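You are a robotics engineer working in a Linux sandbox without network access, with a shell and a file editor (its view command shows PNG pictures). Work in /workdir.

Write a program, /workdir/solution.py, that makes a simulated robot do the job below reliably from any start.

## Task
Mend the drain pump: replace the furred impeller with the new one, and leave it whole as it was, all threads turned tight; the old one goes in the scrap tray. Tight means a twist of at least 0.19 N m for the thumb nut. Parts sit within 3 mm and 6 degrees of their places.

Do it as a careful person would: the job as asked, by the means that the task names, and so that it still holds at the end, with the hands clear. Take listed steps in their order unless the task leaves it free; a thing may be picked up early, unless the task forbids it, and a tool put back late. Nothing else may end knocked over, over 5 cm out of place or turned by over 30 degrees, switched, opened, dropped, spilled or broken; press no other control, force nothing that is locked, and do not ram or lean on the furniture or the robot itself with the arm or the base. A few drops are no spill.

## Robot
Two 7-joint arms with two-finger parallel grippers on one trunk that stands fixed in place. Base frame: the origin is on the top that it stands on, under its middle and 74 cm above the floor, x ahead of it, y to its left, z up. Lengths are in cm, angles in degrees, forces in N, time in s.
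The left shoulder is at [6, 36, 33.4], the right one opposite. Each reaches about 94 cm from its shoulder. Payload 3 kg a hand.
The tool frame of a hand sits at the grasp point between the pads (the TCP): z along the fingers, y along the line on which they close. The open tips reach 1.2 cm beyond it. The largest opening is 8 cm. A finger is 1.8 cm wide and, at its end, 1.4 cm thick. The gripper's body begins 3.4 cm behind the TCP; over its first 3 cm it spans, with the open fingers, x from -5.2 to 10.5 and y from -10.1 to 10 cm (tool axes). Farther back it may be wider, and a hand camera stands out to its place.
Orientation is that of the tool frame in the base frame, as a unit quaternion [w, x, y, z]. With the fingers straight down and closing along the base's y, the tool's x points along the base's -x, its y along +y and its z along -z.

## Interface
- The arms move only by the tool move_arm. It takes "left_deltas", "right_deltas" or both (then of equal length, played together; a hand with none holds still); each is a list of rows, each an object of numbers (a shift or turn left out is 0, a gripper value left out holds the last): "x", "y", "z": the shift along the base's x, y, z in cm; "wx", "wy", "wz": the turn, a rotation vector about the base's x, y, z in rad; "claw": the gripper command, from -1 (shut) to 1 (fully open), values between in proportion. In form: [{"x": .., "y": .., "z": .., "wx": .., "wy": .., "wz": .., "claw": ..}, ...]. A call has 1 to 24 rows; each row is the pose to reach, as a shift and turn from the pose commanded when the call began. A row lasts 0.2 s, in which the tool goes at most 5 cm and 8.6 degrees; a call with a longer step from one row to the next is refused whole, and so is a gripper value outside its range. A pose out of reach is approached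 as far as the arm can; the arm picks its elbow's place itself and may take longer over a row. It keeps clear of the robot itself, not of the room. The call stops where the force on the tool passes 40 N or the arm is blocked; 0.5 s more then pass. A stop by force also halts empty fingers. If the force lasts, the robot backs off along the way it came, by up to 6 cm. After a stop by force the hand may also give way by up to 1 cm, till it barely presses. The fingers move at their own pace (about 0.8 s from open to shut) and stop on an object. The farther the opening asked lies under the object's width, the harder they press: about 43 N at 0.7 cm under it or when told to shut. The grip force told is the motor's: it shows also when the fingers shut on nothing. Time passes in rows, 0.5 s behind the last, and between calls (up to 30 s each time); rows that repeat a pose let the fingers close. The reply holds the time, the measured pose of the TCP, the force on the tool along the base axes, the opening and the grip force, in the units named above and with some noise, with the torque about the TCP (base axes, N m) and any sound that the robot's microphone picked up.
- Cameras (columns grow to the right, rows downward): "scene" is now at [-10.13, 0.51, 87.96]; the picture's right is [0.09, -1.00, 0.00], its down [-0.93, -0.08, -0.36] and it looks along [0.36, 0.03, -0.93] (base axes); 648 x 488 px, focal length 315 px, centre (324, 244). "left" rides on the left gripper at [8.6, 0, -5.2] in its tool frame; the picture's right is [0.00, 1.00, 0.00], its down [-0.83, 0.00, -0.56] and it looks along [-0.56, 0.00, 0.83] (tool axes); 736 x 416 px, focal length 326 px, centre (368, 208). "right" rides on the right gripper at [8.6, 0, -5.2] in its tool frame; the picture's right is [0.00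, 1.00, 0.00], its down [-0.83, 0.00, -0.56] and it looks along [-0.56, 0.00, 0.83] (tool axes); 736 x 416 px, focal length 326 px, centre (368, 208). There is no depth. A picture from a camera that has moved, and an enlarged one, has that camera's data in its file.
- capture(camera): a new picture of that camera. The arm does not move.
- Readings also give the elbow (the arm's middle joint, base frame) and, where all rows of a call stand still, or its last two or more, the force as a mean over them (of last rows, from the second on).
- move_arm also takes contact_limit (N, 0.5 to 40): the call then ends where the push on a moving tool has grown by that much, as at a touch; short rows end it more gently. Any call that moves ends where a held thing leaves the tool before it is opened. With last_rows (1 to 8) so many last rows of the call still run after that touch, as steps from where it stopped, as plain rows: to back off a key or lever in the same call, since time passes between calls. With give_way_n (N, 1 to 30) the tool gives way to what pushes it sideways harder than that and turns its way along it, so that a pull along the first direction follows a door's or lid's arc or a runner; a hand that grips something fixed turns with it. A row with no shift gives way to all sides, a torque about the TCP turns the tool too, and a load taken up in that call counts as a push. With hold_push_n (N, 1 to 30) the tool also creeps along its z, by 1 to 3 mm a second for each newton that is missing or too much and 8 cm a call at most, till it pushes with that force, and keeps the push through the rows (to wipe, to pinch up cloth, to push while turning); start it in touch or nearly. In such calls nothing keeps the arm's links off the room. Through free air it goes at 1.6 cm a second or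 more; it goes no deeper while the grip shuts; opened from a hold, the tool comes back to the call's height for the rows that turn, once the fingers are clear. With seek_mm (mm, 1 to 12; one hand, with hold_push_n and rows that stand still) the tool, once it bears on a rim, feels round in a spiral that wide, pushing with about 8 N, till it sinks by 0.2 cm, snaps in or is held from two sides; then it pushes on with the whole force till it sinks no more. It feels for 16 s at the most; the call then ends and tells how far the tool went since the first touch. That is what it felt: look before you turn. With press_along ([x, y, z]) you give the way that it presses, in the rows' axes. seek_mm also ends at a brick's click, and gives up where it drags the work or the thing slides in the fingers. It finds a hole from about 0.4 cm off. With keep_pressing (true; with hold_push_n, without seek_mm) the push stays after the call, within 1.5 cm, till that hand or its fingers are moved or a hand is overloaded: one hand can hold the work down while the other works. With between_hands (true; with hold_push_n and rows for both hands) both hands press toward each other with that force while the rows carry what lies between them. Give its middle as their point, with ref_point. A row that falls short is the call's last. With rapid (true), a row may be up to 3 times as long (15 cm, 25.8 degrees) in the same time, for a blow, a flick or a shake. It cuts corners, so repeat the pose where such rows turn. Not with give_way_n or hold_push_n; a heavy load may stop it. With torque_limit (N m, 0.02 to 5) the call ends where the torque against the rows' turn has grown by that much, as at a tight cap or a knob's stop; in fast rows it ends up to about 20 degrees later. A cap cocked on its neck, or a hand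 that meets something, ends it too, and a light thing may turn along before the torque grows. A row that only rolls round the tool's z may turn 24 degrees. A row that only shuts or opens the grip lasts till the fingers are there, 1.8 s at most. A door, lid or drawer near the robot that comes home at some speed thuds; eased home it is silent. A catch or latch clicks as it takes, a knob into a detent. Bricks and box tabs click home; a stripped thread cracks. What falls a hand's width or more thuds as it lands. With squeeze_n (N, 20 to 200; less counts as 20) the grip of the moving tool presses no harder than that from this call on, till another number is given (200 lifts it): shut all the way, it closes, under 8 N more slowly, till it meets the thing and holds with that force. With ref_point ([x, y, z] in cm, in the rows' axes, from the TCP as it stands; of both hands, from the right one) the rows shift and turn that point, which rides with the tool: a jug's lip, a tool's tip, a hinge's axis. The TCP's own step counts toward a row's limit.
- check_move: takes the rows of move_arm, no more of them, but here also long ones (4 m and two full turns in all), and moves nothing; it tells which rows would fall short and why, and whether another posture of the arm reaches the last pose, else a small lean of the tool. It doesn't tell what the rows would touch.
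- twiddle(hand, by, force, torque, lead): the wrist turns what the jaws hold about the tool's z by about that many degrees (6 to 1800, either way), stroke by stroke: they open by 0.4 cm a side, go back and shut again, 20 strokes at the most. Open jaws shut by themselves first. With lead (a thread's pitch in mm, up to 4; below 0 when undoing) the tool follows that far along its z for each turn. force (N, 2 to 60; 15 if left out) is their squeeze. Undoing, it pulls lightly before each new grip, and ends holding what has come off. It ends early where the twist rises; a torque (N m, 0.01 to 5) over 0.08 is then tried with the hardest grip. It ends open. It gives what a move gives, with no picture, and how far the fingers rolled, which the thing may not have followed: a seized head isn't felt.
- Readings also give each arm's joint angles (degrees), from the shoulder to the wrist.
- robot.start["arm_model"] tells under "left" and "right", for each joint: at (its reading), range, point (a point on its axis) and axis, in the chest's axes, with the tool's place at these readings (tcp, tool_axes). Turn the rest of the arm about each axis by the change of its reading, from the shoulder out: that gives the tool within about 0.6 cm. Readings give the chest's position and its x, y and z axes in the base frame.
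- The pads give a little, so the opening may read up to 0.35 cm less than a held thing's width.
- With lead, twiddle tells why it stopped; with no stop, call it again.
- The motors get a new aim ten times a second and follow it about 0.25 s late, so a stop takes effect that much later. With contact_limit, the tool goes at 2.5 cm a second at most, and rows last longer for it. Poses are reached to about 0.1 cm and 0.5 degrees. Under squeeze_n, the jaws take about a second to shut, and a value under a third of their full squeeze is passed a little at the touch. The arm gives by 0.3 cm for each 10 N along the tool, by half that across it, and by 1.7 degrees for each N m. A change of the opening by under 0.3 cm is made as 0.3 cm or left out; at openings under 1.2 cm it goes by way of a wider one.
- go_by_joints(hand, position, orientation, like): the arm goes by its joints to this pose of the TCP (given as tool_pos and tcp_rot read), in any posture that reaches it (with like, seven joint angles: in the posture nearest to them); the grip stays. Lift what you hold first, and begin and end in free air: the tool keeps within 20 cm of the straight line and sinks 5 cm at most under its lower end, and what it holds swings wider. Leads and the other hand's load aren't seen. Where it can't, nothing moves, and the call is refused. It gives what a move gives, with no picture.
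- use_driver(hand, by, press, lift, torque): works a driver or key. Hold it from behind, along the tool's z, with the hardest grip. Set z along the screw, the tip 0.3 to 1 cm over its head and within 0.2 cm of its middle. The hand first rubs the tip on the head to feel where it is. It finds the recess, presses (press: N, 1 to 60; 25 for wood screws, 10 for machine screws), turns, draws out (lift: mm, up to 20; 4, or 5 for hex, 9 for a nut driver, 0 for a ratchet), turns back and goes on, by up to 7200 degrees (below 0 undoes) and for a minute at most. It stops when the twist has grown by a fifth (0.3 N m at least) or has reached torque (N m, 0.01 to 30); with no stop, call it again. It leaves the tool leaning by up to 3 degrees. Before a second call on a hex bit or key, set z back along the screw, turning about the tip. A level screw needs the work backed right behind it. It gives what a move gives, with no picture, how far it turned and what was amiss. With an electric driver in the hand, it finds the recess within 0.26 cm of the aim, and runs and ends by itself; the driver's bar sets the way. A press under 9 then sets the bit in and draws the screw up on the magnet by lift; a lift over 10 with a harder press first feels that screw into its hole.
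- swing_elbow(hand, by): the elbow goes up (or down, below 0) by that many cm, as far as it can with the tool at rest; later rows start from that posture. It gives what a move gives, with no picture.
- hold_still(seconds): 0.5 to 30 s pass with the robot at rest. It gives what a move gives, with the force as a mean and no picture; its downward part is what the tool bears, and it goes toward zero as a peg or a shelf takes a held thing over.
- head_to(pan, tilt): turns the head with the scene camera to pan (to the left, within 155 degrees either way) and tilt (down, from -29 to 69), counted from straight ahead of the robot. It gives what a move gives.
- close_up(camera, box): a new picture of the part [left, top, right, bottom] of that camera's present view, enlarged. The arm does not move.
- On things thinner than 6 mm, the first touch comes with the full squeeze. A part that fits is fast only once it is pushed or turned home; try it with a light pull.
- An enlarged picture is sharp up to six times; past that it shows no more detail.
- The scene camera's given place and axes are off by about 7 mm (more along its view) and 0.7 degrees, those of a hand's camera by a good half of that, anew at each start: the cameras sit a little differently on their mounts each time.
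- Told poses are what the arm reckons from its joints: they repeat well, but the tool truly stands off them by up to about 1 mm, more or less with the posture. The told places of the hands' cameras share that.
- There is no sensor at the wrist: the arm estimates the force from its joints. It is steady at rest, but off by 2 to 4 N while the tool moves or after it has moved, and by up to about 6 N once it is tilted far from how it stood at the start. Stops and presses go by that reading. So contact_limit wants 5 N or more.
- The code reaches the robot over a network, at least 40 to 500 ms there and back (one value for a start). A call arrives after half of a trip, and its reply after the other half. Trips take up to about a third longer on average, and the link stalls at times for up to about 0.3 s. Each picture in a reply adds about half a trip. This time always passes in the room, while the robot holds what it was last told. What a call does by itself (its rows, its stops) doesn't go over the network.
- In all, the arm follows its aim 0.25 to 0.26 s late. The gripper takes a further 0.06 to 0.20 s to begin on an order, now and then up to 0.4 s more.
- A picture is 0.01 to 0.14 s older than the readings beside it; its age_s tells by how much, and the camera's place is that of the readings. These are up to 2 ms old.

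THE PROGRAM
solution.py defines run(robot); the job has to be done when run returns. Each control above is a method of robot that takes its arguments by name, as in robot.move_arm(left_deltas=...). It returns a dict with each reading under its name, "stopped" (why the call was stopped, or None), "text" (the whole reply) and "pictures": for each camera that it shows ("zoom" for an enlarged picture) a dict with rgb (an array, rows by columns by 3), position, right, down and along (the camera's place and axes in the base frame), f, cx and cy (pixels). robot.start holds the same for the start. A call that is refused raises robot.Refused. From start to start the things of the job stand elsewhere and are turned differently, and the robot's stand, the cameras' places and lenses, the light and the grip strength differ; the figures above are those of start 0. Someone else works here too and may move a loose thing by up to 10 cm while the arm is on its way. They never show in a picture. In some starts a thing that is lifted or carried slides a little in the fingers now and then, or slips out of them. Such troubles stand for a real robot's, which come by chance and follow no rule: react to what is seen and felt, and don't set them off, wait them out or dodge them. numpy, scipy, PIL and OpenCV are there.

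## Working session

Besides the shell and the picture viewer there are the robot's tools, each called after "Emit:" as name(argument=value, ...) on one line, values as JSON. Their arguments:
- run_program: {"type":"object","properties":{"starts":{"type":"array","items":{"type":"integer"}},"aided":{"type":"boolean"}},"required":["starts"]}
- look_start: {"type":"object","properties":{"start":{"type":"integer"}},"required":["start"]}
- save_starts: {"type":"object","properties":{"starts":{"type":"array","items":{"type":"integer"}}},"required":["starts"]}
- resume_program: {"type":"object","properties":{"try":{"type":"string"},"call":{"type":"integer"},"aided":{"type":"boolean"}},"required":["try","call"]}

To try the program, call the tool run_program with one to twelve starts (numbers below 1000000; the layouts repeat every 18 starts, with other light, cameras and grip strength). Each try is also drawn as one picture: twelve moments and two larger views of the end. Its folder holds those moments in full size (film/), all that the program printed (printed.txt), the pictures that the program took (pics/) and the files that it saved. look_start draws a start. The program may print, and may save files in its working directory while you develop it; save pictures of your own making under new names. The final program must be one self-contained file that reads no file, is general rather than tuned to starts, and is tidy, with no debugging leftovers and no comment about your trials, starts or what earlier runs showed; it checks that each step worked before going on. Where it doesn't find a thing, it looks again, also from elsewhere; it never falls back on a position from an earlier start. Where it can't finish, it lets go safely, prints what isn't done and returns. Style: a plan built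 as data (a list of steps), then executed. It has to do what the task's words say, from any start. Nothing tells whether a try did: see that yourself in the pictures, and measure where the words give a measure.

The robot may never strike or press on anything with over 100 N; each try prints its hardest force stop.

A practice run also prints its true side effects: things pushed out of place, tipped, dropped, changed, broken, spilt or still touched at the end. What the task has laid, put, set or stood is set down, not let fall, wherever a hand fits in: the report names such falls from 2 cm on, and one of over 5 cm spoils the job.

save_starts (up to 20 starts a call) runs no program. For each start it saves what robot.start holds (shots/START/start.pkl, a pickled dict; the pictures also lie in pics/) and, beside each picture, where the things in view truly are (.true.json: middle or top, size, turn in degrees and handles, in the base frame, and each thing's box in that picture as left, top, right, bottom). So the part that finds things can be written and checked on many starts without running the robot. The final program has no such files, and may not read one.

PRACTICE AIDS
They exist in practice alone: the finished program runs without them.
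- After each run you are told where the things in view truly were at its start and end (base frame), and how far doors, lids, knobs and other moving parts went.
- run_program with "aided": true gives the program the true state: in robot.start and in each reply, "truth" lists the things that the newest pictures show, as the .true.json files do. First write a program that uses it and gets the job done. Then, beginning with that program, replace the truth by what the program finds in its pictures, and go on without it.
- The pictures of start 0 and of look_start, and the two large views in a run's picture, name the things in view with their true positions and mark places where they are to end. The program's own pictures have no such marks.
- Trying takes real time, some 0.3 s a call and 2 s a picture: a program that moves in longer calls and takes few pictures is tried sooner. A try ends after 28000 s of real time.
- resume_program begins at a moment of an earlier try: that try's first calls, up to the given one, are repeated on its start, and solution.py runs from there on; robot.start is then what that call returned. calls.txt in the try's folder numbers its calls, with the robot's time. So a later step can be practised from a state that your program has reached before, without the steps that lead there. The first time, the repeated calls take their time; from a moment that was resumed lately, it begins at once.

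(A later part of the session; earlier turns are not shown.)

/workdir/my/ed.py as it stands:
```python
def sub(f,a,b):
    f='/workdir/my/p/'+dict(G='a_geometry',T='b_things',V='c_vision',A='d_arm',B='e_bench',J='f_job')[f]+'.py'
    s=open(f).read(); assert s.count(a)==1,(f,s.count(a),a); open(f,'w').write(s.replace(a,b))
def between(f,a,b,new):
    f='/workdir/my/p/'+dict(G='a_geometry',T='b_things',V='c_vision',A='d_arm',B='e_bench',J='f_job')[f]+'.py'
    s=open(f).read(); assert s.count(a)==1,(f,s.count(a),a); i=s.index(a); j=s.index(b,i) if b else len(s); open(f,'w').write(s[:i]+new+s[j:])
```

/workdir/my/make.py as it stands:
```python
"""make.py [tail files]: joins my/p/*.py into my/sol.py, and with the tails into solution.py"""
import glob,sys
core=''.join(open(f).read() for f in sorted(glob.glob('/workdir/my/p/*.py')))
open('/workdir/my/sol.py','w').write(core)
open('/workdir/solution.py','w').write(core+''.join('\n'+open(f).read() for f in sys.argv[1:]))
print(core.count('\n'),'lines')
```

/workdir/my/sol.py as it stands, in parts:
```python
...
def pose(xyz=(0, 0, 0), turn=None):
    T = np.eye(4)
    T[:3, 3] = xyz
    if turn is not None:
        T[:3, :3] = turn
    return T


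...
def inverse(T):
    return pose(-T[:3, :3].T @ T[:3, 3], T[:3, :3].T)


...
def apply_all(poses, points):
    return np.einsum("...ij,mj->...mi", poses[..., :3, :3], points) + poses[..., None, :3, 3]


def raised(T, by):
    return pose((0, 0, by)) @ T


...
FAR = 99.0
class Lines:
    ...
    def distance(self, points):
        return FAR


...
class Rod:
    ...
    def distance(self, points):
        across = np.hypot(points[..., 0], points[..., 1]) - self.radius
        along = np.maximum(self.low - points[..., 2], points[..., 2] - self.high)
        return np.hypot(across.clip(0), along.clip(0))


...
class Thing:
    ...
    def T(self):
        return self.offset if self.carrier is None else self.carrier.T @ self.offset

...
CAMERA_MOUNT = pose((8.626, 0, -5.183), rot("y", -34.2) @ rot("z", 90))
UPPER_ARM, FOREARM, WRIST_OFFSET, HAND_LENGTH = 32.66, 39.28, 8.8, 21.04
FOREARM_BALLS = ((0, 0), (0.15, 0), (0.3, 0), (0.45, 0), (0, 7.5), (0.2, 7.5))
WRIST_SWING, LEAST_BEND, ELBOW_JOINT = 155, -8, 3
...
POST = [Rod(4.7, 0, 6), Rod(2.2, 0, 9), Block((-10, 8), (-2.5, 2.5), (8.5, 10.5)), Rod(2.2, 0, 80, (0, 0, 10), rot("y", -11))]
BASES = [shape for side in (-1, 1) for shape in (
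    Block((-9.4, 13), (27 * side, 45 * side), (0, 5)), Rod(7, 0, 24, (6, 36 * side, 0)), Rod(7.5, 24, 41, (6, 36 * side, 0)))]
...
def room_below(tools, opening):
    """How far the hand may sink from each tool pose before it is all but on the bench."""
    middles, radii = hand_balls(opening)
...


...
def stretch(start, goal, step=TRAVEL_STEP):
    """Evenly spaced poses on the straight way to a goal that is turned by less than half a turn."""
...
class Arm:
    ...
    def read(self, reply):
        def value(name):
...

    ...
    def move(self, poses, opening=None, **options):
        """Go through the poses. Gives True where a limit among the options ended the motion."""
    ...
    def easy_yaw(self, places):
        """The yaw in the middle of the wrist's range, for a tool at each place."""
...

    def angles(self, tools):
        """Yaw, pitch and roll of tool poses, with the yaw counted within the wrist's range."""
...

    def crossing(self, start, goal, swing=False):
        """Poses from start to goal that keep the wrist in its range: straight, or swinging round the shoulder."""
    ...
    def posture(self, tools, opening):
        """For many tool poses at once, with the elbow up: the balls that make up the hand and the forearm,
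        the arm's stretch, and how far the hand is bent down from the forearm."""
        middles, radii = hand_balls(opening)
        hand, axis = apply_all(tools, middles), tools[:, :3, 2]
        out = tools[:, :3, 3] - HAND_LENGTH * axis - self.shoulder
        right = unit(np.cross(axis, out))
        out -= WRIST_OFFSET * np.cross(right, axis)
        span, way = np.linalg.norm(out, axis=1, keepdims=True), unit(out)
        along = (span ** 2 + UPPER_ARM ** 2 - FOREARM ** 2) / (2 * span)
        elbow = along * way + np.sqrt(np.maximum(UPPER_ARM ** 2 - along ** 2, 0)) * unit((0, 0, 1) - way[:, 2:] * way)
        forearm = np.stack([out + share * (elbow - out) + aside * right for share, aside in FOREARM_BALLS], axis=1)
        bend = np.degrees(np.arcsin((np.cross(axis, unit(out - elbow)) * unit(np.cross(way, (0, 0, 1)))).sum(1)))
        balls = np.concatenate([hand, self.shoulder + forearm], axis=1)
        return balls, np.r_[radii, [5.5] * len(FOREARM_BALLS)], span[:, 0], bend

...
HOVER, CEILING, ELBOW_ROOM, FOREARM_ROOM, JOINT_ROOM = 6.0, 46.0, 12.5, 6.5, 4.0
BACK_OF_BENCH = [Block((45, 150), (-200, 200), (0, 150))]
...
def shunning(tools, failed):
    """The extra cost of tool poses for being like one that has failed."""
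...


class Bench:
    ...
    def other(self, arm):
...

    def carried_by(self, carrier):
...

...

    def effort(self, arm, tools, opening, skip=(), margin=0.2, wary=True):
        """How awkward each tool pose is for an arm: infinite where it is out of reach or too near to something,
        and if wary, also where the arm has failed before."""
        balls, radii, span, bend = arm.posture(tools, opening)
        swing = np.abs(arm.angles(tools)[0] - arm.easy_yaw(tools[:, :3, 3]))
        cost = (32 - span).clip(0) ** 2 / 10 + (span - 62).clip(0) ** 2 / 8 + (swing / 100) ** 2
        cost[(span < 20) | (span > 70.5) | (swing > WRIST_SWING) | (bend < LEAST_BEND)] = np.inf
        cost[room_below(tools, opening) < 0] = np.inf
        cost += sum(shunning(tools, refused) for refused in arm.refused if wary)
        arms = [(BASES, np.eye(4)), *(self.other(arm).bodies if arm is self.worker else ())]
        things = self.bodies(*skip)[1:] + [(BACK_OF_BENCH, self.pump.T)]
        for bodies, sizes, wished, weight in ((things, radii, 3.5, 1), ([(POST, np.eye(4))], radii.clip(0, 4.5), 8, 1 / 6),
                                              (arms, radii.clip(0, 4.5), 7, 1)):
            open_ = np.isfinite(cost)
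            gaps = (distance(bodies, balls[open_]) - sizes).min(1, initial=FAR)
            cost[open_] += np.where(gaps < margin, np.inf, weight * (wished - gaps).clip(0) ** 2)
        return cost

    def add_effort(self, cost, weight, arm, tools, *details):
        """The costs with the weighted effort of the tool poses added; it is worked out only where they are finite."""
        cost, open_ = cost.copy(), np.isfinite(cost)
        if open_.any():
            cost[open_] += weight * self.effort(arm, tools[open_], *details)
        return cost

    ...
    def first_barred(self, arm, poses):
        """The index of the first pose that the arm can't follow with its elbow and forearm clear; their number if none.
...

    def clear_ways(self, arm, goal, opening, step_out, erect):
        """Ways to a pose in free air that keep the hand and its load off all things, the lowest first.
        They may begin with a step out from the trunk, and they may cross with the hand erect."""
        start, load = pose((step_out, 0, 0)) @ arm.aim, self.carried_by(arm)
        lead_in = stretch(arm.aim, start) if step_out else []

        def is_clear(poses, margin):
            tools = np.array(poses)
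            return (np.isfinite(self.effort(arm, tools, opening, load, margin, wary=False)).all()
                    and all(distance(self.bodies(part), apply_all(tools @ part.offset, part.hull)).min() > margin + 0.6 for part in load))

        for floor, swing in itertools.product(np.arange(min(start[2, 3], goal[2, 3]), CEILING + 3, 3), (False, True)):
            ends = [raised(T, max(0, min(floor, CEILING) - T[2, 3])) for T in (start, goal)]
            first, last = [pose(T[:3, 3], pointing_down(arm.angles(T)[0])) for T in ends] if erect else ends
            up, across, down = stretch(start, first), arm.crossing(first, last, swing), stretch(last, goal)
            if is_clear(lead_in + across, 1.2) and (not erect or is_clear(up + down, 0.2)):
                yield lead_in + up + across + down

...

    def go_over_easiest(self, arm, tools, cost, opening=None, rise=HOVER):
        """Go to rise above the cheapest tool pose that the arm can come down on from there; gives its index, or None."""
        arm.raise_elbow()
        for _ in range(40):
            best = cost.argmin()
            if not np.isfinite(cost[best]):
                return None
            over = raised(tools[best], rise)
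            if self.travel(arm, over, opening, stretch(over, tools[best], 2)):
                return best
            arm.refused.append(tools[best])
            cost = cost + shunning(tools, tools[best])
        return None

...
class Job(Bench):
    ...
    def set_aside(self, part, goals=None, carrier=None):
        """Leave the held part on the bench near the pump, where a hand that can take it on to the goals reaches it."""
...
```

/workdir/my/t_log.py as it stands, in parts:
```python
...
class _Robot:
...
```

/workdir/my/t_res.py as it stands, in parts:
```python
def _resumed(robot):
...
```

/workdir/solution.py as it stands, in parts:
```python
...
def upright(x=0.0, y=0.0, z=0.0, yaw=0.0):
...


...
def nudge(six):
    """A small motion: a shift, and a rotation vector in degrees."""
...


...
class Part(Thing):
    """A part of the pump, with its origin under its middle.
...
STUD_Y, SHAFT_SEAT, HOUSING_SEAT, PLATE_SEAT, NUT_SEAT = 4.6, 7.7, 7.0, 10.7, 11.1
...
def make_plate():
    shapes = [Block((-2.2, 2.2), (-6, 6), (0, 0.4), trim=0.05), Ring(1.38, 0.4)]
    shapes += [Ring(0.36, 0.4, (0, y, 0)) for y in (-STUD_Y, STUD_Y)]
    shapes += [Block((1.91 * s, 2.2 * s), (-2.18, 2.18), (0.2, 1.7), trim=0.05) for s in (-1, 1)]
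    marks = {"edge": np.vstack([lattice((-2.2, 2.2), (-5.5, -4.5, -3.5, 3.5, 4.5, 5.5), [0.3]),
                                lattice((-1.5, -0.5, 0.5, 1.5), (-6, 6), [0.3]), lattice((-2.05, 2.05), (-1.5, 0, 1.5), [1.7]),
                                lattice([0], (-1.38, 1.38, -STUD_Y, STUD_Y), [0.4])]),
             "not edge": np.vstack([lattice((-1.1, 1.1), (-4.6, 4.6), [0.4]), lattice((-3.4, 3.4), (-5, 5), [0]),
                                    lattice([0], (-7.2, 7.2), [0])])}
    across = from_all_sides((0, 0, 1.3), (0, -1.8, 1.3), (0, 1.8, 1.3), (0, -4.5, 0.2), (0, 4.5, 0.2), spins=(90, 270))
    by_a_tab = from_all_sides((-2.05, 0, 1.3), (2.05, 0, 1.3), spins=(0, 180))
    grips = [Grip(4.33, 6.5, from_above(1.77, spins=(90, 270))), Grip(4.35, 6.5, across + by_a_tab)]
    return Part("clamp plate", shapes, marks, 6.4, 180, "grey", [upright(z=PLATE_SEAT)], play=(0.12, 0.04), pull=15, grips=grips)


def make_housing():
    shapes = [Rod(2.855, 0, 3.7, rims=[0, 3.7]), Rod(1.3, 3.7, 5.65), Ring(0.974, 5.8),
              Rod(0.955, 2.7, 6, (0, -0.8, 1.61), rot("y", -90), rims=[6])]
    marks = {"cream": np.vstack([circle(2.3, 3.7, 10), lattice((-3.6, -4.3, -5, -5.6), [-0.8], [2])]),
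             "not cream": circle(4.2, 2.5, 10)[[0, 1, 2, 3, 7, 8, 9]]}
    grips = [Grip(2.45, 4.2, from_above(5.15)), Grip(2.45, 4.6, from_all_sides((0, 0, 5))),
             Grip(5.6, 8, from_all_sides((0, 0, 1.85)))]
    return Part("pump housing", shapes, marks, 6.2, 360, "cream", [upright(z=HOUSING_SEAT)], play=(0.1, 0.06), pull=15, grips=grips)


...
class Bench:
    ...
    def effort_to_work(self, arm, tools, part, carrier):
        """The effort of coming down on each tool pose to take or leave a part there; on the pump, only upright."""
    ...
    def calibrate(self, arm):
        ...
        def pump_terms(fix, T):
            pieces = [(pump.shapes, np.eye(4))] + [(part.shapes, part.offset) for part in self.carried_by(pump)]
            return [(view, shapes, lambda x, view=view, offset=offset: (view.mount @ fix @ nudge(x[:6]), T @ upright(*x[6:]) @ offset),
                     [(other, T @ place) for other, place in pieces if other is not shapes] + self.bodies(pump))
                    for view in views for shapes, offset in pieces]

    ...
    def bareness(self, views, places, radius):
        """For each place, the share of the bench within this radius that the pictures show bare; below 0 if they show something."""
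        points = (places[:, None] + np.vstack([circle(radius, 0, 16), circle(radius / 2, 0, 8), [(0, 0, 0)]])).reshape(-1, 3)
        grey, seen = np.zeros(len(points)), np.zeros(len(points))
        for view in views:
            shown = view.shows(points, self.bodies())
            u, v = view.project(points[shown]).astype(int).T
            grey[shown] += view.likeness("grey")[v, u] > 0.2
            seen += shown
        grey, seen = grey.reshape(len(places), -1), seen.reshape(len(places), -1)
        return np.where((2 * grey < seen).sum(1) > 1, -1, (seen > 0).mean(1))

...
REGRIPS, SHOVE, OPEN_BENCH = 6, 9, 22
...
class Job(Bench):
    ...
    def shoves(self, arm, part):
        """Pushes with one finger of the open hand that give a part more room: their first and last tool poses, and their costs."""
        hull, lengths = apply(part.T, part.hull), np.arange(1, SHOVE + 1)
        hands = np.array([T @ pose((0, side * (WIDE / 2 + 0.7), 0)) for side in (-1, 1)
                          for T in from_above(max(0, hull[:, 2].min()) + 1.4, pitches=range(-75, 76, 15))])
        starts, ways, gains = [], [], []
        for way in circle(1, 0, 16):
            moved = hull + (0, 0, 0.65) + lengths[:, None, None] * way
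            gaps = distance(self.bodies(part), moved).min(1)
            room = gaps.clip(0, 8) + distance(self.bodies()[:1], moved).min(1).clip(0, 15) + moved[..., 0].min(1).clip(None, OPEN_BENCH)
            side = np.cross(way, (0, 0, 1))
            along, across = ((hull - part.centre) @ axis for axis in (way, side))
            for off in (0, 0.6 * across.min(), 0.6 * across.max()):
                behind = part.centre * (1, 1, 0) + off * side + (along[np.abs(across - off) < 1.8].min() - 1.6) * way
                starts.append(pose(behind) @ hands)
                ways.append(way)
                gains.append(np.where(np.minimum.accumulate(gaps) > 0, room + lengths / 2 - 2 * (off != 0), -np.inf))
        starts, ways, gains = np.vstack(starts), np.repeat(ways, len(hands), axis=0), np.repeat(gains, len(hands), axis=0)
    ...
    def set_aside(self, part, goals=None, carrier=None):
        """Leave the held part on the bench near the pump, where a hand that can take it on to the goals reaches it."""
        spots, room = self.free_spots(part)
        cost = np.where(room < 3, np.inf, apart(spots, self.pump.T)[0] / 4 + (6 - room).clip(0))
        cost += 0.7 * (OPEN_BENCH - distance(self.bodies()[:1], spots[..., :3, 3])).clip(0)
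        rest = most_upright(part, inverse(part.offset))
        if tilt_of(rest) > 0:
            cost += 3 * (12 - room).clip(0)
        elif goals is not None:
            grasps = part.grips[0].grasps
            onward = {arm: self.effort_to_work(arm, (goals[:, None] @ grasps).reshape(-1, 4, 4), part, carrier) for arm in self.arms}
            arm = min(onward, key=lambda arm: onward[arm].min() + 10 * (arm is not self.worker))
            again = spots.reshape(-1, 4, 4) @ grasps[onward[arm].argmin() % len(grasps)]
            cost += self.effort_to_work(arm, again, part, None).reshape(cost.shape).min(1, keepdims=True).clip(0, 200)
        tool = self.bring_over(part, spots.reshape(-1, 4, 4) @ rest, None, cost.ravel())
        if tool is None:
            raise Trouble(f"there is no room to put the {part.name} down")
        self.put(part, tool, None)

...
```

```bash
cd /workdir && cat > /tmp/e3.py <<'EOF'
import sys; sys.path.insert(0,'/workdir/my')
from ed import *
between('B','    def clear_ways(self','    def go_over_easiest(','''    def clear_ways(self, arm, goal, opening, step_out, swerving):
        """Ways to a pose in free air that keep the hand and its load off all things, the lowest first."""
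        start, load = pose((step_out, 0, 0)) @ arm.aim, self.carried_by(arm)
        lead_in = stretch(arm.aim, start) if step_out else []
        for floor, swing in itertools.product(np.arange(min(start[2, 3], goal[2, 3]), CEILING + 3, 3), (False, True)):
            first, last = (raised(T, max(0, min(floor, CEILING) - T[2, 3])) for T in (start, goal))
            across = arm.crossing(first, last, swing)
            tools = np.array(lead_in + across)
            if (np.isfinite(self.effort(arm, tools, opening, load, margin=1.2, wary=False, swerving=swerving)).all()
                    and all(distance(self.bodies(part), apply_all(tools @ part.offset, part.hull)).min() > 1.8 for part in load)):
                yield lead_in + stretch(start, first) + across + stretch(last, goal)

    def travel(self, arm, goal, opening=None, onward=()):
        """Go to a pose, where there is a way and the arm can go onward; if need be by first stepping out from the trunk,
        or with the forearm swerving round the post. An empty hand opens as asked on the way."""
        for step_out, swerving in ((0, False), (12, False), (0, True)):
            for way in itertools.islice(self.clear_ways(arm, goal, max(arm.width, opening or 0), step_out, swerving), 6):
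                whole = [*way, *onward]
                barred = self.first_barred(arm, whole)
                if barred == len(whole):
                    arm.move(way, opening)
                    return True
                if barred >= len(way) - 2:
                    return False
        return False

''')
between('B','    def effort(self','    def add_effort(','''    def effort(self, arm, tools, opening, skip=(), margin=0.2, wary=True, swerving=False):
        """How awkward each tool pose is for an arm: infinite where it is out of reach or too near to something,
        and if wary, also where the arm has failed before. If swerving, the robot is left to keep its forearm off the post."""
        balls, radii, span, bend = arm.posture(tools, opening)
        swing = np.abs(arm.angles(tools)[0] - arm.easy_yaw(tools[:, :3, 3]))
        cost = (32 - span).clip(0) ** 2 / 10 + (span - 62).clip(0) ** 2 / 8 + (swing / 100) ** 2
        cost[(span < 20) | (span > 70.5) | (swing > WRIST_SWING) | (bend < LEAST_BEND)] = np.inf
        cost[room_below(tools, opening) < 0] = np.inf
        cost += sum(shunning(tools, refused) for refused in arm.refused if wary)
        arms = [(BASES, np.eye(4)), *(self.other(arm).bodies if arm is self.worker else ())]
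        things = self.bodies(*skip)[1:] + [(BACK_OF_BENCH, self.pump.T)]
        slim = radii.clip(0, 4.5)
        at_post = np.where(swerving & (radii == FOREARM_RADIUS), -FAR, slim)
        for bodies, sizes, wished, weight in ((things, radii, 3.5, 1), ([(POST, np.eye(4))], at_post, 8, 1 / 6), (arms, slim, 7, 1)):
            open_ = np.isfinite(cost)
            gaps = (distance(bodies, balls[open_]) - sizes).min(1, initial=FAR)
            cost[open_] += np.where(gaps < margin, np.inf, weight * (wished - gaps).clip(0) ** 2)
        return cost

''')
sub('A','UPPER_ARM, FOREARM, WRIST_OFFSET, HAND_LENGTH = 32.66, 39.28, 8.8, 21.04','UPPER_ARM, FOREARM, FOREARM_RADIUS, WRIST_OFFSET, HAND_LENGTH = 32.66, 39.28, 5.5, 8.8, 21.04')
sub('A','np.r_[radii, [5.5] * len(FOREARM_BALLS)]','np.r_[radii, [FOREARM_RADIUS] * len(FOREARM_BALLS)]')
EOF
python3 /tmp/e3.py; cat > my/t_x.py <<'EOF'
def run(robot):
    robot=_Robot(robot); job=_resumed(robot); arm=job.worker=job.arms[0]; part=job.things['new impeller']
    part.offset=inverse(arm.T)@raised(part.T,6); part.carrier=arm
    job.set_aside(part, job.pump.T@part.seats, job.pump); print('done', part.T[:3,3])
EOF
python3 my/make.py my/t_log.py my/t_res.py my/t_x.py
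```

```text
1732 lines
```

Emit:
resume_program(try="042_start59", call=300)

```text
start 59: the program ran to its end; ended at 587 s after 12 calls; force stops 0; side effects: none; picture: runs/049_start59/film.png
truly, at the start (base frame, cm): pump housing middle [11.6, -1.7, 9.9], turned -135.0 degrees; clamp plate middle [12.7, -2.8, 11.6], turned -135.0 degrees; thumb nut middle [16.0, 0.4, 11.8], turned -135.0 degrees; thumb nut middle [9.5, -6.1, 11.8], turned -135.0 degrees; scrap tray top [31.9, 11.3, 0.4], turned 77.0 degrees; drain pump leaflet middle [39.5, -18.1, 13.3], turned -150.0 degrees
truly, at the end (base frame, cm): new impeller middle [48.7, 30.1, 1.3], turned -90.0 degrees; pump housing middle [36.7, 28.8, 2.9], turned -179.0 degrees; clamp plate middle [48.7, 15.1, 0.9], turned -60.0 degrees; thumb nut middle [30.7, -2.8, 0.7], turned -149.0 degrees; thumb nut middle [42.9, 6.1, 0.7], turned -93.0 degrees; furred impeller middle [31.8, 10.9, 1.7], turned 167.0 degrees; scrap tray top [31.9, 11.3, 0.4], turned 77.0 degrees; scrap tray middle [31.9, 11.3, 1.5], turned 77.0 degrees; drain pump leaflet middle [39.5, -18.1, 13.3], turned -150.0 degrees
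done [ 4.87581301e+01  3.01108074e+01 -2.30124890e-03]
```

```bash
cd /workdir && cat my/p/c_vision.py; python3 my/make.py; awk 'length>130{print FILENAME":"FNR": "length}' my/p/*.py; python3 -m pyflakes my/sol.py 2>&1 | head; python3 - <<'EOF'
import ast,re,collections
s=open('/workdir/my/sol.py').read(); t=ast.parse(s)
names=set()
for n in ast.walk(t):
    if isinstance(n,(ast.FunctionDef,ast.ClassDef)): names.add(n.name)
    if isinstance(n,ast.Name) and isinstance(n.ctx,ast.Store): names.add(n.id)
    if isinstance(n,ast.Attribute) and isinstance(n.ctx,ast.Store): names.add(n.attr)
    if isinstance(n,ast.arg): names.add(n.arg)
print([n for n in names if len(re.findall(r'\b'+re.escape(n)+r'\b',s))<2])
EOF
```

```text
# ---------------------------------------------------------------- seeing

# Hue and strength are the angle and length of (log(red / green), log(blue / green)) against the picture's middle tone.
# Each colour: hue, its tolerance, least and most strength.
COLOURS = {"red": (-3, 28, 0.5, 9), "brass": (-80, 20, 0.28, 9), "tan": (-60, 25, 0.2, 0.8), "cream": (-70, 30, 0.1, 0.35),
           "green": (-150, 35, 0.15, 9), "blue": (130, 32, 0.3, 9)}
SEEN, DIRECTIONS = 0.55, 8


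class View:
    """A hand camera's picture, with the tool at this place and the jaws so wide; fix is how the camera sits on its mount."""

    def __init__(self, picture, place, width, fix):
        axes = Rotation.from_matrix(np.array([picture["right"], picture["down"], picture["along"]], float).T)
        self.tool = pose(place, axes.as_matrix() @ CAMERA_MOUNT[:3, :3].T)
        self.mount, self.hand = self.tool @ CAMERA_MOUNT, (finger_shapes(width), self.tool)
        self.cam = self.mount @ fix
        self.focal, self.centre = picture["f"], np.array([picture["cx"], picture["cy"]], float)
        self.size = np.array(picture["rgb"].shape[1::-1])
        smooth = cv2.GaussianBlur(picture["rgb"].astype(np.float32), (0, 0), 1.0)
        self.tone, levels = np.log(smooth + 20), np.log(smooth + 10)
        self.grain = max(float(np.median(np.abs(np.diff(self.tone, axis=1)).mean(2))), 0.0025)
        chroma = levels[..., [0, 2]] - levels[..., [1]]
        red, blue = np.moveaxis(chroma - np.median(chroma, axis=(0, 1)), 2, 0)
        self.hue, self.strength = np.degrees(np.arctan2(blue, red)), np.hypot(red, blue)
        self.light = levels[..., 1] - np.median(levels[..., 1])

    def project(self, points, cam=None):
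        local = apply(inverse(self.cam if cam is None else cam), points)
        return local[..., :2] / np.maximum(local[..., 2:], 0.5) * self.focal + self.centre

    def inside(self, uv, margin=4):
        return np.all((uv > margin) & (uv < self.size - margin), axis=-1)

    def shows(self, points, bodies):
        return self.inside(self.project(points)) & ~hidden([self.hand, *bodies], self.cam[:3, 3], points)

    def likeness(self, kind):
        """How much each pixel looks like a colour, like paper or like an edge, from 0 to 1."""
        if kind in COLOURS:
            hue, tolerance, least, most = COLOURS[kind]
            strong = np.minimum(2.5 * self.strength / least - 1.6, 4 - 3 * self.strength / most).clip(0, 1)
            return strong * np.exp(-(wrapped(self.hue - hue) / tolerance) ** 4)
        if kind == "grey":
            return (2 - self.strength / 0.11).clip(0, 1)
        if kind == "paper":
            return self.likeness("grey") * np.clip(self.light * 4, 0, 1)
        slope = np.sqrt(sum(np.square(d).mean(2) for d in np.gradient(self.tone, axis=(0, 1)))) / self.grain
        return cv2.dilate(np.clip(slope / 4 - 0.5, 0, 1), np.ones((3, 3)))

    def edge_maps(self):
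        """For each direction, how near each pixel is to an edge that faces that way, rather than to clutter."""
        dv, du = np.gradient(self.tone, axis=(0, 1))
        slope = np.sqrt((du * du + dv * dv).mean(2)) + 1e-6
        edge, maps = np.clip(slope / self.grain / 3 - 0.7, 0, 1), []
        for k in range(DIRECTIONS):
            cos, sin = math.cos(k * math.pi / DIRECTIONS), math.sin(k * math.pi / DIRECTIONS)
            facing = np.square(du * cos + dv * sin).mean(2) / slope ** 2
            maps.append(cv2.GaussianBlur(cv2.dilate(edge * facing ** 5, np.ones((5, 5))), (0, 0), 1.5))
        return np.array(maps) - 0.5 * np.mean(maps, axis=0)

    def uncovered(self, bodies):
        """The pixels in which none of these bodies shows."""
        v, u = np.mgrid[2:self.size[1]:4, 2:self.size[0]:4]
        rays = np.c_[(np.c_[u.ravel(), v.ravel()] - self.centre) / self.focal, np.ones(u.size)]
        covered = hidden([self.hand, *bodies], self.cam[:3, 3], apply(self.cam, 200 * rays)).reshape(u.shape)
        return 1 - cv2.resize(cv2.dilate(covered.astype(np.float32), np.ones((3, 3))), tuple(self.size))

    def steps_near(self, uv, normals, reach):
        """The places and strengths of the steps in tone along each normal."""
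        offsets = np.arange(-reach - 2, reach + 3, dtype=float)
        profile = 0
        for side in (-2, 0, 2):
            at = (uv + side * normals[:, ::-1] * [1, -1] - 0.5)[:, None] + offsets[:, None] * normals[:, None]
            profile += cv2.remap(self.tone, at.astype(np.float32), None, cv2.INTER_LINEAR, borderMode=cv2.BORDER_REPLICATE) / 3
        slope = np.sqrt(np.square(profile[:, 2:] - profile[:, :-2]).mean(2)) / 2 / self.grain
        before, here, after = slope[:, :-2], slope[:, 1:-1], slope[:, 2:]
        peak = (here >= before) & (here > after) & (here > 2.5)
        places = offsets[2:-2] + 0.5 * (before - after) / np.minimum(before - 2 * here + after, -1e-9) * peak
        return places, np.where(peak, here / (here + 6), 0)


def sweep(thing, views, bodies, middle, reach, step):
    """The upright pose within reach of middle at which the thing's marks match best, and how well: 1 for each view."""
    evidence = []
    for view in views:
        uncovered = view.uncovered(bodies)
        for kind, points in thing.marks.items():
            likeness = view.likeness(kind.removeprefix("not "))
            evidence.append((view, points, (-likeness if kind.startswith("not ") else 1.25 * likeness - 0.25) * uncovered))
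    count = sum(len(points) for kind, points in thing.marks.items() if not kind.startswith("not "))

    def best_of(middle, reach, step, yaws):
        offsets = np.arange(-reach, reach + step / 2, step)
        places = middle + lattice(offsets, offsets, [0])
        scores = np.zeros((len(yaws), len(places)))
        for (k, yaw), (view, points, match) in itertools.product(enumerate(yaws), evidence):
            uv = view.project(places[:, None] + points @ rot("z", yaw).T) - 0.5
            scores[k] += cv2.remap(match, uv.astype(np.float32), None, cv2.INTER_LINEAR).sum(1) / count
        k, i = np.unravel_index(scores.argmax(), scores.shape)
        near = (scores[k] >= scores[k, i] - 0.02) & (np.linalg.norm(places - places[i], axis=1) < 1)
        return places[near].mean(0), yaws[k], scores[k, i]

    turn = math.degrees(step / thing.radius)
    place, yaw, _ = best_of(np.array(middle, float), reach, step, np.arange(0, thing.symmetry, max(turn, 4)))
    place, yaw, score = best_of(place, 2 * step, step / 4, yaw + np.arange(-6, 7))
    return upright(*place, yaw), score


def orientations(part, least, most):
    """Evenly spread turns of a part with its tilt between these bounds."""
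    spins = np.arange(0, part.symmetry, 60 / part.radius)
    return [rot("ZYZ", (toward, tilt, spin - toward)) for tilt in range(least, most + 1, 20) for spin in spins
            for toward in np.linspace(0, 360, max(1, round(16 * math.sin(math.radians(tilt)))), endpoint=False)]


def scan(part, views, turns, middle, supports, cover, reach, step=0.6):
    """Rough poses near middle, the likeliest first, at which a part may lie on the bench or on the supports."""
    centre, offsets = part.hull.mean(0), np.arange(-reach, reach + step / 2, step)
    places = middle + lattice(offsets, offsets, np.arange(step, 15, step))
    gaps = distance(supports, places)
    wanted = (gaps > 0.1) & (np.minimum(gaps, places[:, 2]) < 3.5)
    places, gaps, evidence, found = places[wanted], gaps[wanted], [], []
    for view in views:
        maps = np.concatenate([view.edge_maps(), [view.likeness(part.colour) - 0.3]]) * view.uncovered(cover)
        local = apply(inverse(view.cam), places).astype(np.float32)
        evidence.append((view, np.vstack(maps).astype(np.float32), local, view.shows(places, supports + cover)))
    for turn in turns:
        height = -((part.hull - centre) @ turn[2]).min()
        lies = (places[:, 2] > height - step / 2) & ((places[:, 2] < height + step / 2) | (gaps < min(height, 2.5) + step))
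        T, scores = pose(middle - turn @ centre, turn), np.zeros(len(places))
        for view, maps, local, shown in evidence:
            points, along = outline(part.shapes, T, view.cam[:3, 3], 0.25)
            some = np.linspace(0, len(points) - 1, 48).astype(int)
            points, along, inner = points[some], along[some], np.arange(48) % 4 == 0
            du, dv = (view.project(apply(T, points + 0.01 * along)) - view.project(apply(T, points))).T
            layers = np.where(inner, DIRECTIONS, np.round(np.arctan2(du, -dv) / math.pi * DIRECTIONS) % DIRECTIONS)
            spokes = np.where(inner[:, None], 0.7, 1) * (points - centre) @ turn.T @ view.cam[:3, :3]
            x, y, z = (local[lies & shown, axis, None] + spokes[:, axis].astype(np.float32) for axis in range(3))
            if len(z):
                u, v = x / z * view.focal + (view.centre[0] - 0.5), y / z * view.focal + (view.centre[1] - 0.5)
                v = v.clip(0, view.size[1] - 1) + layers * view.size[1]
                scores[lies & shown] += cv2.remap(maps, u.astype(np.float32), v.astype(np.float32), cv2.INTER_NEAREST).mean(1) - 0.15
        for _ in range(3):
            best = scores.argmax()
            found.append((scores[best], pose(places[best] - turn @ centre, turn)))
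            scores[np.abs(places - places[best]).max(1) < 2] = 0
    return [T for _, T in sorted(found, key=lambda pair: -pair[0])]


def fit(terms, spread, start=None, reaches=(8, 5, 3, 2)):
    """Fit outlines to edges. A term is (view, shapes, place, other bodies), where place(x) gives the camera's and the
    body's pose. spread is how far each number in x may be from 0. Gives x and the share of the outlines found."""
    spread = np.asarray(spread, float)
    x = np.zeros(len(spread)) if start is None else start
    for reach in reaches:
        found = []
        for view, shapes, place, others in terms:
            cam, T = place(x)
            gap = 5 * apart(cam, T)[0] / view.focal
            points, along = outline(shapes, T, cam[:3, 3], gap, [view.hand, *others])
            keep = view.inside(view.project(apply(T, points), cam))
            if keep.sum() < 15:
                continue
            points, along = points[keep], along[keep]
            uv = view.project(apply(T, points), cam)
            normals = unit(view.project(apply(T, points + 0.01 * along), cam) - uv)[:, ::-1] * [-1, 1]
            moved = [view.project(apply(T, points), cam) for cam, T in map(place, x + np.diag(spread / 100))]
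            slopes = 100 * ((np.array(moved) - uv) * normals).sum(2).T
            found.append((slopes, *view.steps_near(uv, normals, reach)))
        if not found:
            return x, 0.0
        slopes, places, strengths = (np.concatenate(column) for column in zip(*found))
        change = np.zeros(len(x))
        for width in np.geomspace(reach / 2, max(reach / 5, 0.6), 8):
            pull = strengths * np.exp(-0.5 * ((places - (slopes @ change)[:, None]) / width) ** 2)
            pull /= (pull.sum(1, keepdims=True) + 0.15) * 4 * width ** 2
            change = np.linalg.solve(slopes.T @ (slopes * pull.sum(1, keepdims=True)) + np.eye(len(x)),
                                     slopes.T @ (pull * places).sum(1) - x / spread)
        x = x + change * spread
    return x, ((np.abs(places - (slopes @ change)[:, None]) < 1.3) & (strengths > 0)).any(1).mean()


def best_fit(terms, spread, tries, enough):
    """Fit from scattered starts until enough of the outline lies on edges."""
    starts = np.random.default_rng(0).normal(size=(tries, len(spread))) * spread
    starts[0] = 0
    best = None
    for start in starts:
        x, support = fit(terms, spread, start)
        if best is None or support > best[1]:
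            best = x, support
        if best[1] >= enough:
            break
    return best


def fit_body(views, shapes, T, others, spread, tries=1, enough=0.75):
    """The pose near T at which a body fits the pictures, and the share of its outline found there."""
    terms = [(view, shapes, lambda x, view=view: (view.cam, T @ nudge(x)), others) for view in views]
    x, support = best_fit(terms, spread, tries, enough)
    return T @ nudge(x), support


1732 lines
my/p/b_things.py:134: 132
my/p/c_vision.py:143: 133
my/p/e_bench.py:54: 133
my/p/e_bench.py:214: 135
my/p/e_bench.py:352: 132
my/p/f_job.py:86: 131
my/p/f_job.py:94: 136
my/p/f_job.py:255: 133
python3.13: No module named pyflakes
[]
```

```bash
cd /workdir && cat > /tmp/e4.py <<'EOF'
import sys; sys.path.insert(0,'/workdir/my')
from ed import *
sub('T','''    return Part("clamp plate", shapes, marks, 6.4, 180, "grey", [upright(z=PLATE_SEAT)], play=(0.12, 0.04), pull=15, grips=grips)''',
'''    seats = [upright(z=PLATE_SEAT)]
    return Part("clamp plate", shapes, marks, 6.4, 180, "grey", seats, play=(0.12, 0.04), pull=15, grips=grips)''')
sub('T','''    return Part("pump housing", shapes, marks, 6.2, 360, "cream", [upright(z=HOUSING_SEAT)], play=(0.1, 0.06), pull=15, grips=grips)''',
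'''    seats = [upright(z=HOUSING_SEAT)]
    return Part("pump housing", shapes, marks, 6.2, 360, "cream", seats, play=(0.1, 0.06), pull=15, grips=grips)''')
sub('V','''                scores[lies & shown] += cv2.remap(maps, u.astype(np.float32), v.astype(np.float32), cv2.INTER_NEAREST).mean(1) - 0.15''',
'''                matches = cv2.remap(maps, u.astype(np.float32), v.astype(np.float32), cv2.INTER_NEAREST)
                scores[lies & shown] += matches.mean(1) - 0.15''')
sub('B','''        for bodies, sizes, wished, weight in ((things, radii, 3.5, 1), ([(POST, np.eye(4))], at_post, 8, 1 / 6), (arms, slim, 7, 1)):''',
'''        for bodies, sizes, wished, weight in ((things, radii, 3.5, 1), (post, at_post, 8, 1 / 6), (arms, slim, 7, 1)):''')
sub('B','''        arms = [(BASES, np.eye(4)), *(self.other(arm).bodies if arm is self.worker else ())]''',
'''        post, arms = [(POST, np.eye(4))], [(BASES, np.eye(4)), *(self.other(arm).bodies if arm is self.worker else ())]''')
sub('B','''            return [(view, shapes, lambda x, view=view, offset=offset: (view.mount @ fix @ nudge(x[:6]), T @ upright(*x[6:]) @ offset),
''','''            return [(view, shapes,
                     lambda x, view=view, offset=offset: (view.mount @ fix @ nudge(x[:6]), T @ upright(*x[6:]) @ offset),
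''')
sub('B','''        """For each place, the share of the bench within this radius that the pictures show bare; below 0 if they show something."""''',
'''        """For each place, the share of the bench within this radius that the pictures show bare; below 0 if it is taken."""''')
sub('J','''        """Pushes with one finger of the open hand that give a part more room: their first and last tool poses, and their costs."""''',
'''        """Pushes with one finger of the open hand that give a part more room: their first and last tool poses, and costs."""''')
sub('J','''            room = gaps.clip(0, 8) + distance(self.bodies()[:1], moved).min(1).clip(0, 15) + moved[..., 0].min(1).clip(None, OPEN_BENCH)''',
'''            off_robot = distance(self.bodies()[:1], moved).min(1)
            room = gaps.clip(0, 8) + off_robot.clip(0, 15) + moved[..., 0].min(1).clip(None, OPEN_BENCH)''')
sub('J','''            onward = {arm: self.effort_to_work(arm, (goals[:, None] @ grasps).reshape(-1, 4, 4), part, carrier) for arm in self.arms}''',
'''            there = (goals[:, None] @ grasps).reshape(-1, 4, 4)
            onward = {arm: self.effort_to_work(arm, there, part, carrier) for arm in self.arms}''')
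EOF
python3 /tmp/e4.py; awk 'length>130{print FILENAME":"FNR": "length}' my/p/*.py; python3 my/make.py my/t_log.py; python3 -c "import ast;ast.parse(open('/workdir/solution.py').read())"
```

```text
1738 lines
```

Emit:
run_program(starts=[57,58,61,62,63,64,68,78,92,113,131,149])

```text
start 57: the program ran to its end; ended at 940 s after 495 calls; force stops 0; side effects: none; picture: runs/050_start57/film.png
truly, at the start (base frame, cm): new impeller middle [12.0, 16.5, 1.3], turned -49.0 degrees; pump housing middle [24.4, 7.0, 9.9], turned -90.0 degrees; clamp plate middle [26.0, 7.0, 11.6], turned -90.0 degrees; thumb nut middle [26.0, 11.6, 11.8], turned -90.0 degrees; thumb nut middle [26.0, 2.4, 11.8], turned -90.0 degrees; scrap tray top [28.7, 30.9, 0.4], turned 162.0 degrees; drain pump leaflet middle [48.8, 17.2, 13.3], turned -90.0 degrees; scrap tray middle [28.7, 30.9, 1.5], turned 162.0 degrees
truly, at the end (base frame, cm): new impeller middle [26.0, 7.0, 9.0], turned -30.0 degrees; pump housing middle [24.3, 7.0, 9.9], turned -89.0 degrees; clamp plate middle [26.0, 6.9, 11.6], turned -90.0 degrees; thumb nut middle [26.0, 11.6, 11.8], turned -142.0 degrees; thumb nut middle [26.0, 2.4, 11.8], turned -118.0 degrees; furred impeller middle [28.7, 30.8, 1.7], turned -78.0 degrees; scrap tray top [28.7, 30.9, 0.4], turned 162.0 degrees
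The pump is mended.

start 58: the program ran to its end; ended at 1017 s after 615 calls; force stops 0; side effects: none; picture: runs/050_start58/film.png
truly, at the start (base frame, cm): new impeller middle [19.5, 17.2, 1.3], turned -96.0 degrees; pump housing middle [29.4, 2.0, 9.9], turned -90.0 degrees; clamp plate middle [31.0, 2.0, 11.6], turned -90.0 degrees; thumb nut middle [31.0, 6.6, 11.8], turned -90.0 degrees; thumb nut middle [31.0, -2.6, 11.8], turned -90.0 degrees; scrap tray top [43.7, 22.5, 0.4], turned -6.0 degrees; drain pump leaflet middle [54.7, -8.5, 13.3], turned -73.0 degrees; scrap tray middle [43.7, 22.5, 1.5], turned -6.0 degrees
truly, at the end (base frame, cm): new impeller middle [31.0, 2.0, 9.0], turned -150.0 degrees; pump housing middle [29.4, 2.0, 9.9], turned -90.0 degrees; clamp plate middle [31.0, 1.9, 11.6], turned -90.0 degrees; thumb nut middle [31.0, 6.6, 11.8], turned -110.0 degrees; thumb nut middle [31.0, -2.6, 11.8], turned -112.0 degrees; furred impeller middle [43.7, 22.7, 1.7], turned -63.0 degrees; scrap tray top [43.7, 22.5, 0.4], turned -6.0 degrees
The pump is mended.

start 61: the program ran to its end; ended at 1155 s after 534 calls; force stops 0; side effects: none; picture: runs/050_start61/film.png
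truly, at the start (base frame, cm): new impeller middle [34.5, 4.3, 1.3], turned -129.0 degrees; pump housing middle [29.4, 17.0, 9.9], turned -90.0 degrees; clamp plate middle [31.0, 17.0, 11.6], turned -90.0 degrees; thumb nut middle [31.0, 21.6, 11.8], turned -90.0 degrees; thumb nut middle [31.0, 12.4, 11.8], turned -90.0 degrees; scrap tray top [26.6, 34.2, 0.4], turned -91.0 degrees; drain pump leaflet middle [50.0, 10.1, 13.3], turned -95.0 degrees; scrap tray middle [26.6, 34.2, 1.5], turned -91.0 degrees
truly, at the end (base frame, cm): new impeller middle [31.0, 17.0, 9.0], turned 30.0 degrees; pump housing middle [29.4, 17.0, 9.9], turned -90.0 degrees; clamp plate middle [31.0, 16.9, 11.6], turned -89.0 degrees; thumb nut middle [31.0, 21.6, 11.8], turned -118.0 degrees; thumb nut middle [31.0, 12.4, 11.8], turned -114.0 degrees; furred impeller middle [27.7, 33.9, 1.7], turned 1.0 degrees; scrap tray top [26.7, 34.2, 0.4], turned -91.0 degrees
unscrew right nut: the right arm was stopped: stopped in row 22 (right hand): the held thing left the tool; the commanded pose is now the measured one
seat pump housing: the pump housing catches on the way down
The pump is mended.

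start 62: the program ran to its end; ended at 1052 s after 550 calls; force stops 1, the hardest at 40 N; side effects: none; picture: runs/050_start62/film.png
truly, at the start (base frame, cm): new impeller middle [19.2, 16.9, 1.3], turned -76.0 degrees; pump housing middle [29.4, 7.0, 9.9], turned -90.0 degrees; clamp plate middle [31.0, 7.0, 11.6], turned -90.0 degrees; thumb nut middle [31.0, 11.6, 11.8], turned -90.0 degrees; thumb nut middle [31.0, 2.4, 11.8], turned -90.0 degrees; scrap tray top [49.6, 35.2, 0.4], turned -122.0 degrees; drain pump leaflet middle [54.0, -2.1, 13.3], turned -88.0 degrees; scrap tray middle [49.6, 35.2, 1.5], turned -122.0 degrees
truly, at the end (base frame, cm): new impeller middle [31.0, 7.0, 9.0], turned -90.0 degrees; pump housing middle [29.4, 7.0, 9.9], turned -90.0 degrees; clamp plate middle [30.9, 7.0, 11.6], turned 90.0 degrees; thumb nut middle [31.0, 11.6, 11.8], turned -145.0 degrees; thumb nut middle [31.0, 2.4, 11.8], turned -162.0 degrees; furred impeller middle [49.4, 35.4, 1.7], turned -120.0 degrees; scrap tray top [49.6, 35.2, 0.4], turned -122.0 degrees
screw on left nut: the right arm was stopped: stopped in row 13 (right hand): the force on the tool passed its limit at 40 N (the readings are from after the stop); the commanded pose is now the measured one
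The pump is mended.

start 63: the program ran to its end; ended at 1088 s after 565 calls; force stops 0; side effects: none; picture: runs/050_start63/film.png
truly, at the start (base frame, cm): new impeller middle [35.3, 18.1, 1.3], turned -10.0 degrees; pump housing middle [29.4, 7.0, 9.9], turned -90.0 degrees; clamp plate middle [31.0, 7.0, 11.6], turned -90.0 degrees; thumb nut middle [31.0, 11.6, 11.8], turned -90.0 degrees; thumb nut middle [31.0, 2.4, 11.8], turned -90.0 degrees; scrap tray top [17.2, 13.9, 0.4], turned 113.0 degrees; drain pump leaflet middle [56.9, 19.4, 13.3], turned -78.0 degrees
truly, at the end (base frame, cm): new impeller middle [31.0, 7.0, 9.0], turned -150.0 degrees; pump housing middle [29.4, 7.0, 9.9], turned -91.0 degrees; clamp plate middle [31.0, 6.9, 11.6], turned 91.0 degrees; thumb nut middle [31.0, 11.6, 11.8], turned -138.0 degrees; thumb nut middle [31.0, 2.4, 11.8], turned -34.0 degrees; furred impeller middle [17.4, 13.3, 1.7], turned -70.0 degrees; scrap tray top [17.2, 13.9, 0.4], turned 113.0 degrees
screw on left nut: the left nut catches on the way down
screw on left nut: the right arm was stopped: stopped in row 3 (right hand): the held thing left the tool; the commanded pose is now the measured one
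The pump is mended.

start 64: the program ran to its end; ended at 869 s after 467 calls; force stops 0; side effects: none; picture: runs/050_start64/film.png
truly, at the start (base frame, cm): new impeller middle [34.4, -5.1, 1.3], turned 150.0 degrees; pump housing middle [29.4, 7.0, 9.9], turned -90.0 degrees; clamp plate middle [31.0, 7.0, 11.6], turned -90.0 degrees; thumb nut middle [31.0, 11.6, 11.8], turned -90.0 degrees; thumb nut middle [31.0, 2.4, 11.8], turned -90.0 degrees; scrap tray top [14.8, 16.1, 0.4], turned 18.0 degrees; drain pump leaflet middle [57.5, 9.4, 13.3], turned -106.0 degrees
truly, at the end (base frame, cm): new impeller middle [31.0, 7.0, 9.0], turned 151.0 degrees; pump housing middle [29.4, 7.0, 9.9], turned -90.0 degrees; clamp plate middle [30.9, 6.9, 11.6], turned -90.0 degrees; thumb nut middle [31.0, 11.6, 11.8], turned -159.0 degrees; thumb nut middle [31.0, 2.4, 11.8], turned -157.0 degrees; furred impeller middle [15.3, 14.8, 1.7], turned -70.0 degrees; scrap tray top [14.8, 16.1, 0.4], turned 18.0 degrees
screw on right nut: the right arm was stopped: stopped in row 5 (right hand): the held thing left the tool; the commanded pose is now the measured one
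The pump is mended.

start 68: the program ran to its end; ended at 823 s after 447 calls; force stops 0; side effects: none; picture: runs/050_start68/film.png
truly, at the start (base frame, cm): new impeller middle [19.5, 26.2, 1.3], turned 94.0 degrees; pump housing middle [29.4, 7.0, 9.9], turned -90.0 degrees; clamp plate middle [31.0, 7.0, 11.6], turned -90.0 degrees; thumb nut middle [31.0, 11.6, 11.8], turned -90.0 degrees; thumb nut middle [31.0, 2.4, 11.8], turned -90.0 degrees; scrap tray top [25.9, 40.2, 0.4], turned -99.0 degrees; drain pump leaflet middle [61.7, 13.6, 13.3], turned -81.0 degrees; scrap tray middle [25.9, 40.2, 1.5], turned -99.0 degrees
truly, at the end (base frame, cm): new impeller middle [31.0, 7.0, 9.0], turned 89.0 degrees; pump housing middle [29.4, 7.0, 9.9], turned -90.0 degrees; clamp plate middle [31.0, 6.9, 11.6], turned -89.0 degrees; thumb nut middle [31.0, 11.6, 11.8], turned -151.0 degrees; thumb nut middle [31.0, 2.4, 11.8], turned -116.0 degrees; furred impeller middle [26.5, 37.3, 1.7], turned -38.0 degrees; scrap tray top [25.9, 40.2, 0.4], turned -99.0 degrees
The pump is mended.

start 78: the program ran to its end; ended at 1545 s after 726 calls; force stops 0; side effects: none; picture: runs/050_start78/film.png
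truly, at the start (base frame, cm): new impeller middle [19.6, 28.1, 1.3], turned -154.0 degrees; pump housing middle [19.4, -3.0, 9.9], turned -90.0 degrees; clamp plate middle [21.0, -3.0, 11.6], turned -90.0 degrees; thumb nut middle [21.0, 1.6, 11.8], turned -90.0 degrees; thumb nut middle [21.0, -7.6, 11.8], turned -90.0 degrees; scrap tray top [34.7, 18.6, 0.4], turned 46.0 degrees; drain pump leaflet middle [51.2, -16.0, 13.3], turned -79.0 degrees; scrap tray middle [34.7, 18.6, 1.5], turned 46.0 degrees
truly, at the end (base frame, cm): pump housing middle [19.3, -3.0, 9.9], turned -91.0 degrees; clamp plate middle [21.0, -3.1, 11.6], turned -91.0 degrees; thumb nut middle [21.0, 1.6, 11.8], turned -175.0 degrees; thumb nut middle [21.0, -7.6, 11.8], turned 167.0 degrees; furred impeller middle [35.5, 18.4, 1.7], turned -15.0 degrees; scrap tray top [34.7, 18.6, 0.4], turned 46.0 degrees
The pump is mended.

start 92: the program ran to its end; ended at 1061 s after 523 calls; force stops 0; side effects: none; picture: runs/050_start92/film.png
truly, at the start (base frame, cm): new impeller middle [23.9, -19.5, 1.3], turned 52.0 degrees; pump housing middle [37.0, -23.8, 9.9], turned -45.0 degrees; clamp plate middle [38.2, -22.6, 11.6], turned -45.0 degrees; thumb nut middle [34.9, -19.4, 11.8], turned -45.0 degrees; thumb nut middle [41.4, -25.9, 11.8], turned -45.0 degrees; drain pump leaflet middle [67.6, -7.8, 13.3], turned -35.0 degrees
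truly, at the end (base frame, cm): pump housing middle [37.1, -23.7, 9.9], turned -46.0 degrees; clamp plate middle [38.3, -22.6, 11.6], turned -45.0 degrees; thumb nut middle [34.9, -19.4, 11.8], turned -172.0 degrees; thumb nut middle [41.4, -25.9, 11.8], turned -118.0 degrees; furred impeller middle [15.1, -9.2, 1.7], turned -100.0 degrees; scrap tray top [12.5, -7.4, 0.4], turned -42.0 degrees
take off pump housing: the jaws don't hold the pump housing
seat pump housing: the pump housing catches on the way down
The pump is mended.

start 113: the program ran to its end; ended at 1117 s after 667 calls; force stops 1, the hardest at 40 N; side effects: none; picture: runs/050_start113/film.png
truly, at the start (base frame, cm): new impeller middle [4.7, -9.8, 1.3], turned -49.0 degrees; pump housing middle [11.6, -1.7, 9.9], turned -135.0 degrees; clamp plate middle [12.7, -2.8, 11.6], turned -135.0 degrees; thumb nut middle [16.0, 0.4, 11.8], turned -135.0 degrees; thumb nut middle [9.5, -6.1, 11.8], turned -135.0 degrees; scrap tray top [31.9, 11.3, 0.4], turned 77.0 degrees; drain pump leaflet middle [39.5, -18.1, 13.3], turned -150.0 degrees; scrap tray middle [31.9, 11.3, 1.5], turned 77.0 degrees
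truly, at the end (base frame, cm): new impeller middle [12.7, -2.9, 9.0], turned -134.0 degrees; pump housing middle [11.6, -1.7, 9.9], turned -135.0 degrees; clamp plate middle [12.7, -2.9, 11.6], turned -134.0 degrees; thumb nut middle [16.0, 0.4, 11.8], turned 171.0 degrees; thumb nut middle [9.5, -6.1, 11.8], turned -92.0 degrees; furred impeller middle [32.1, 10.9, 1.7], turned 169.0 degrees; scrap tray top [31.9, 11.3, 0.4], turned 77.0 degrees; drain pump leaflet middle [39.5, -18.1, 13.3], turned -150.0 degrees
press on new impeller: the left arm was stopped: stopped in row 1 (left hand): the force on the tool passed its limit at 40 N (the readings are from after the stop); the commanded pose is now the measured one
The pump is mended.

start 131: the program ran to its end; ended at 1198 s after 666 calls; force stops 0; side effects: none; picture: runs/050_start131/film.png
truly, at the start (base frame, cm): pump housing middle [11.6, -1.7, 9.9], turned -135.0 degrees; clamp plate middle [12.7, -2.8, 11.6], turned -135.0 degrees; thumb nut middle [16.0, 0.4, 11.8], turned -135.0 degrees; thumb nut middle [9.5, -6.1, 11.8], turned -135.0 degrees; scrap tray top [31.9, 11.3, 0.4], turned 77.0 degrees; drain pump leaflet middle [39.5, -18.1, 13.3], turned -150.0 degrees
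truly, at the end (base frame, cm): pump housing middle [11.6, -1.7, 9.9], turned -135.0 degrees; clamp plate middle [12.7, -2.9, 11.6], turned -134.0 degrees; thumb nut middle [16.0, 0.4, 11.8], turned 154.0 degrees; thumb nut middle [9.5, -6.1, 11.8], turned -100.0 degrees; furred impeller middle [32.2, 10.9, 1.7], turned -164.0 degrees; scrap tray top [31.9, 11.3, 0.4], turned 77.0 degrees; drain pump leaflet middle [39.5, -18.1, 13.3], turned -150.0 degrees
The pump is mended.

start 149: the program ran to its end; ended at 1142 s after 650 calls; force stops 1, the hardest at 40 N; side effects: none; picture: runs/050_start149/film.png
truly, at the start (base frame, cm): new impeller middle [4.7, -9.8, 1.3], turned -49.0 degrees; pump housing middle [11.6, -1.7, 9.9], turned -135.0 degrees; clamp plate middle [12.7, -2.8, 11.6], turned -135.0 degrees; thumb nut middle [16.0, 0.4, 11.8], turned -135.0 degrees; thumb nut middle [9.5, -6.1, 11.8], turned -135.0 degrees; scrap tray top [31.9, 11.3, 0.4], turned 77.0 degrees; drain pump leaflet middle [39.5, -18.1, 13.3], turned -150.0 degrees; scrap tray middle [31.9, 11.3, 1.5], turned 77.0 degrees
truly, at the end (base frame, cm): pump housing middle [11.6, -1.7, 9.9], turned -136.0 degrees; clamp plate middle [12.6, -2.9, 11.6], turned -136.0 degrees; thumb nut middle [16.0, 0.4, 11.8], turned 148.0 degrees; thumb nut middle [9.5, -6.1, 11.8], turned 80.0 degrees; furred impeller middle [32.2, 11.1, 1.7], turned -169.0 degrees; scrap tray top [31.9, 11.3, 0.4], turned 77.0 degrees; drain pump leaflet middle [39.5, -18.1, 13.3], turned -150.0 degrees
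take off pump housing: the right arm was stopped: stopped in row 3 (right hand): the held thing left the tool; the commanded pose is now the measured one
screw on left nut: the left arm was stopped: stopped in row 15 (left hand): the force on the tool passed its limit at 40 N (the readings are from after the stop); the commanded pose is now the measured one
The pump is mended.
```

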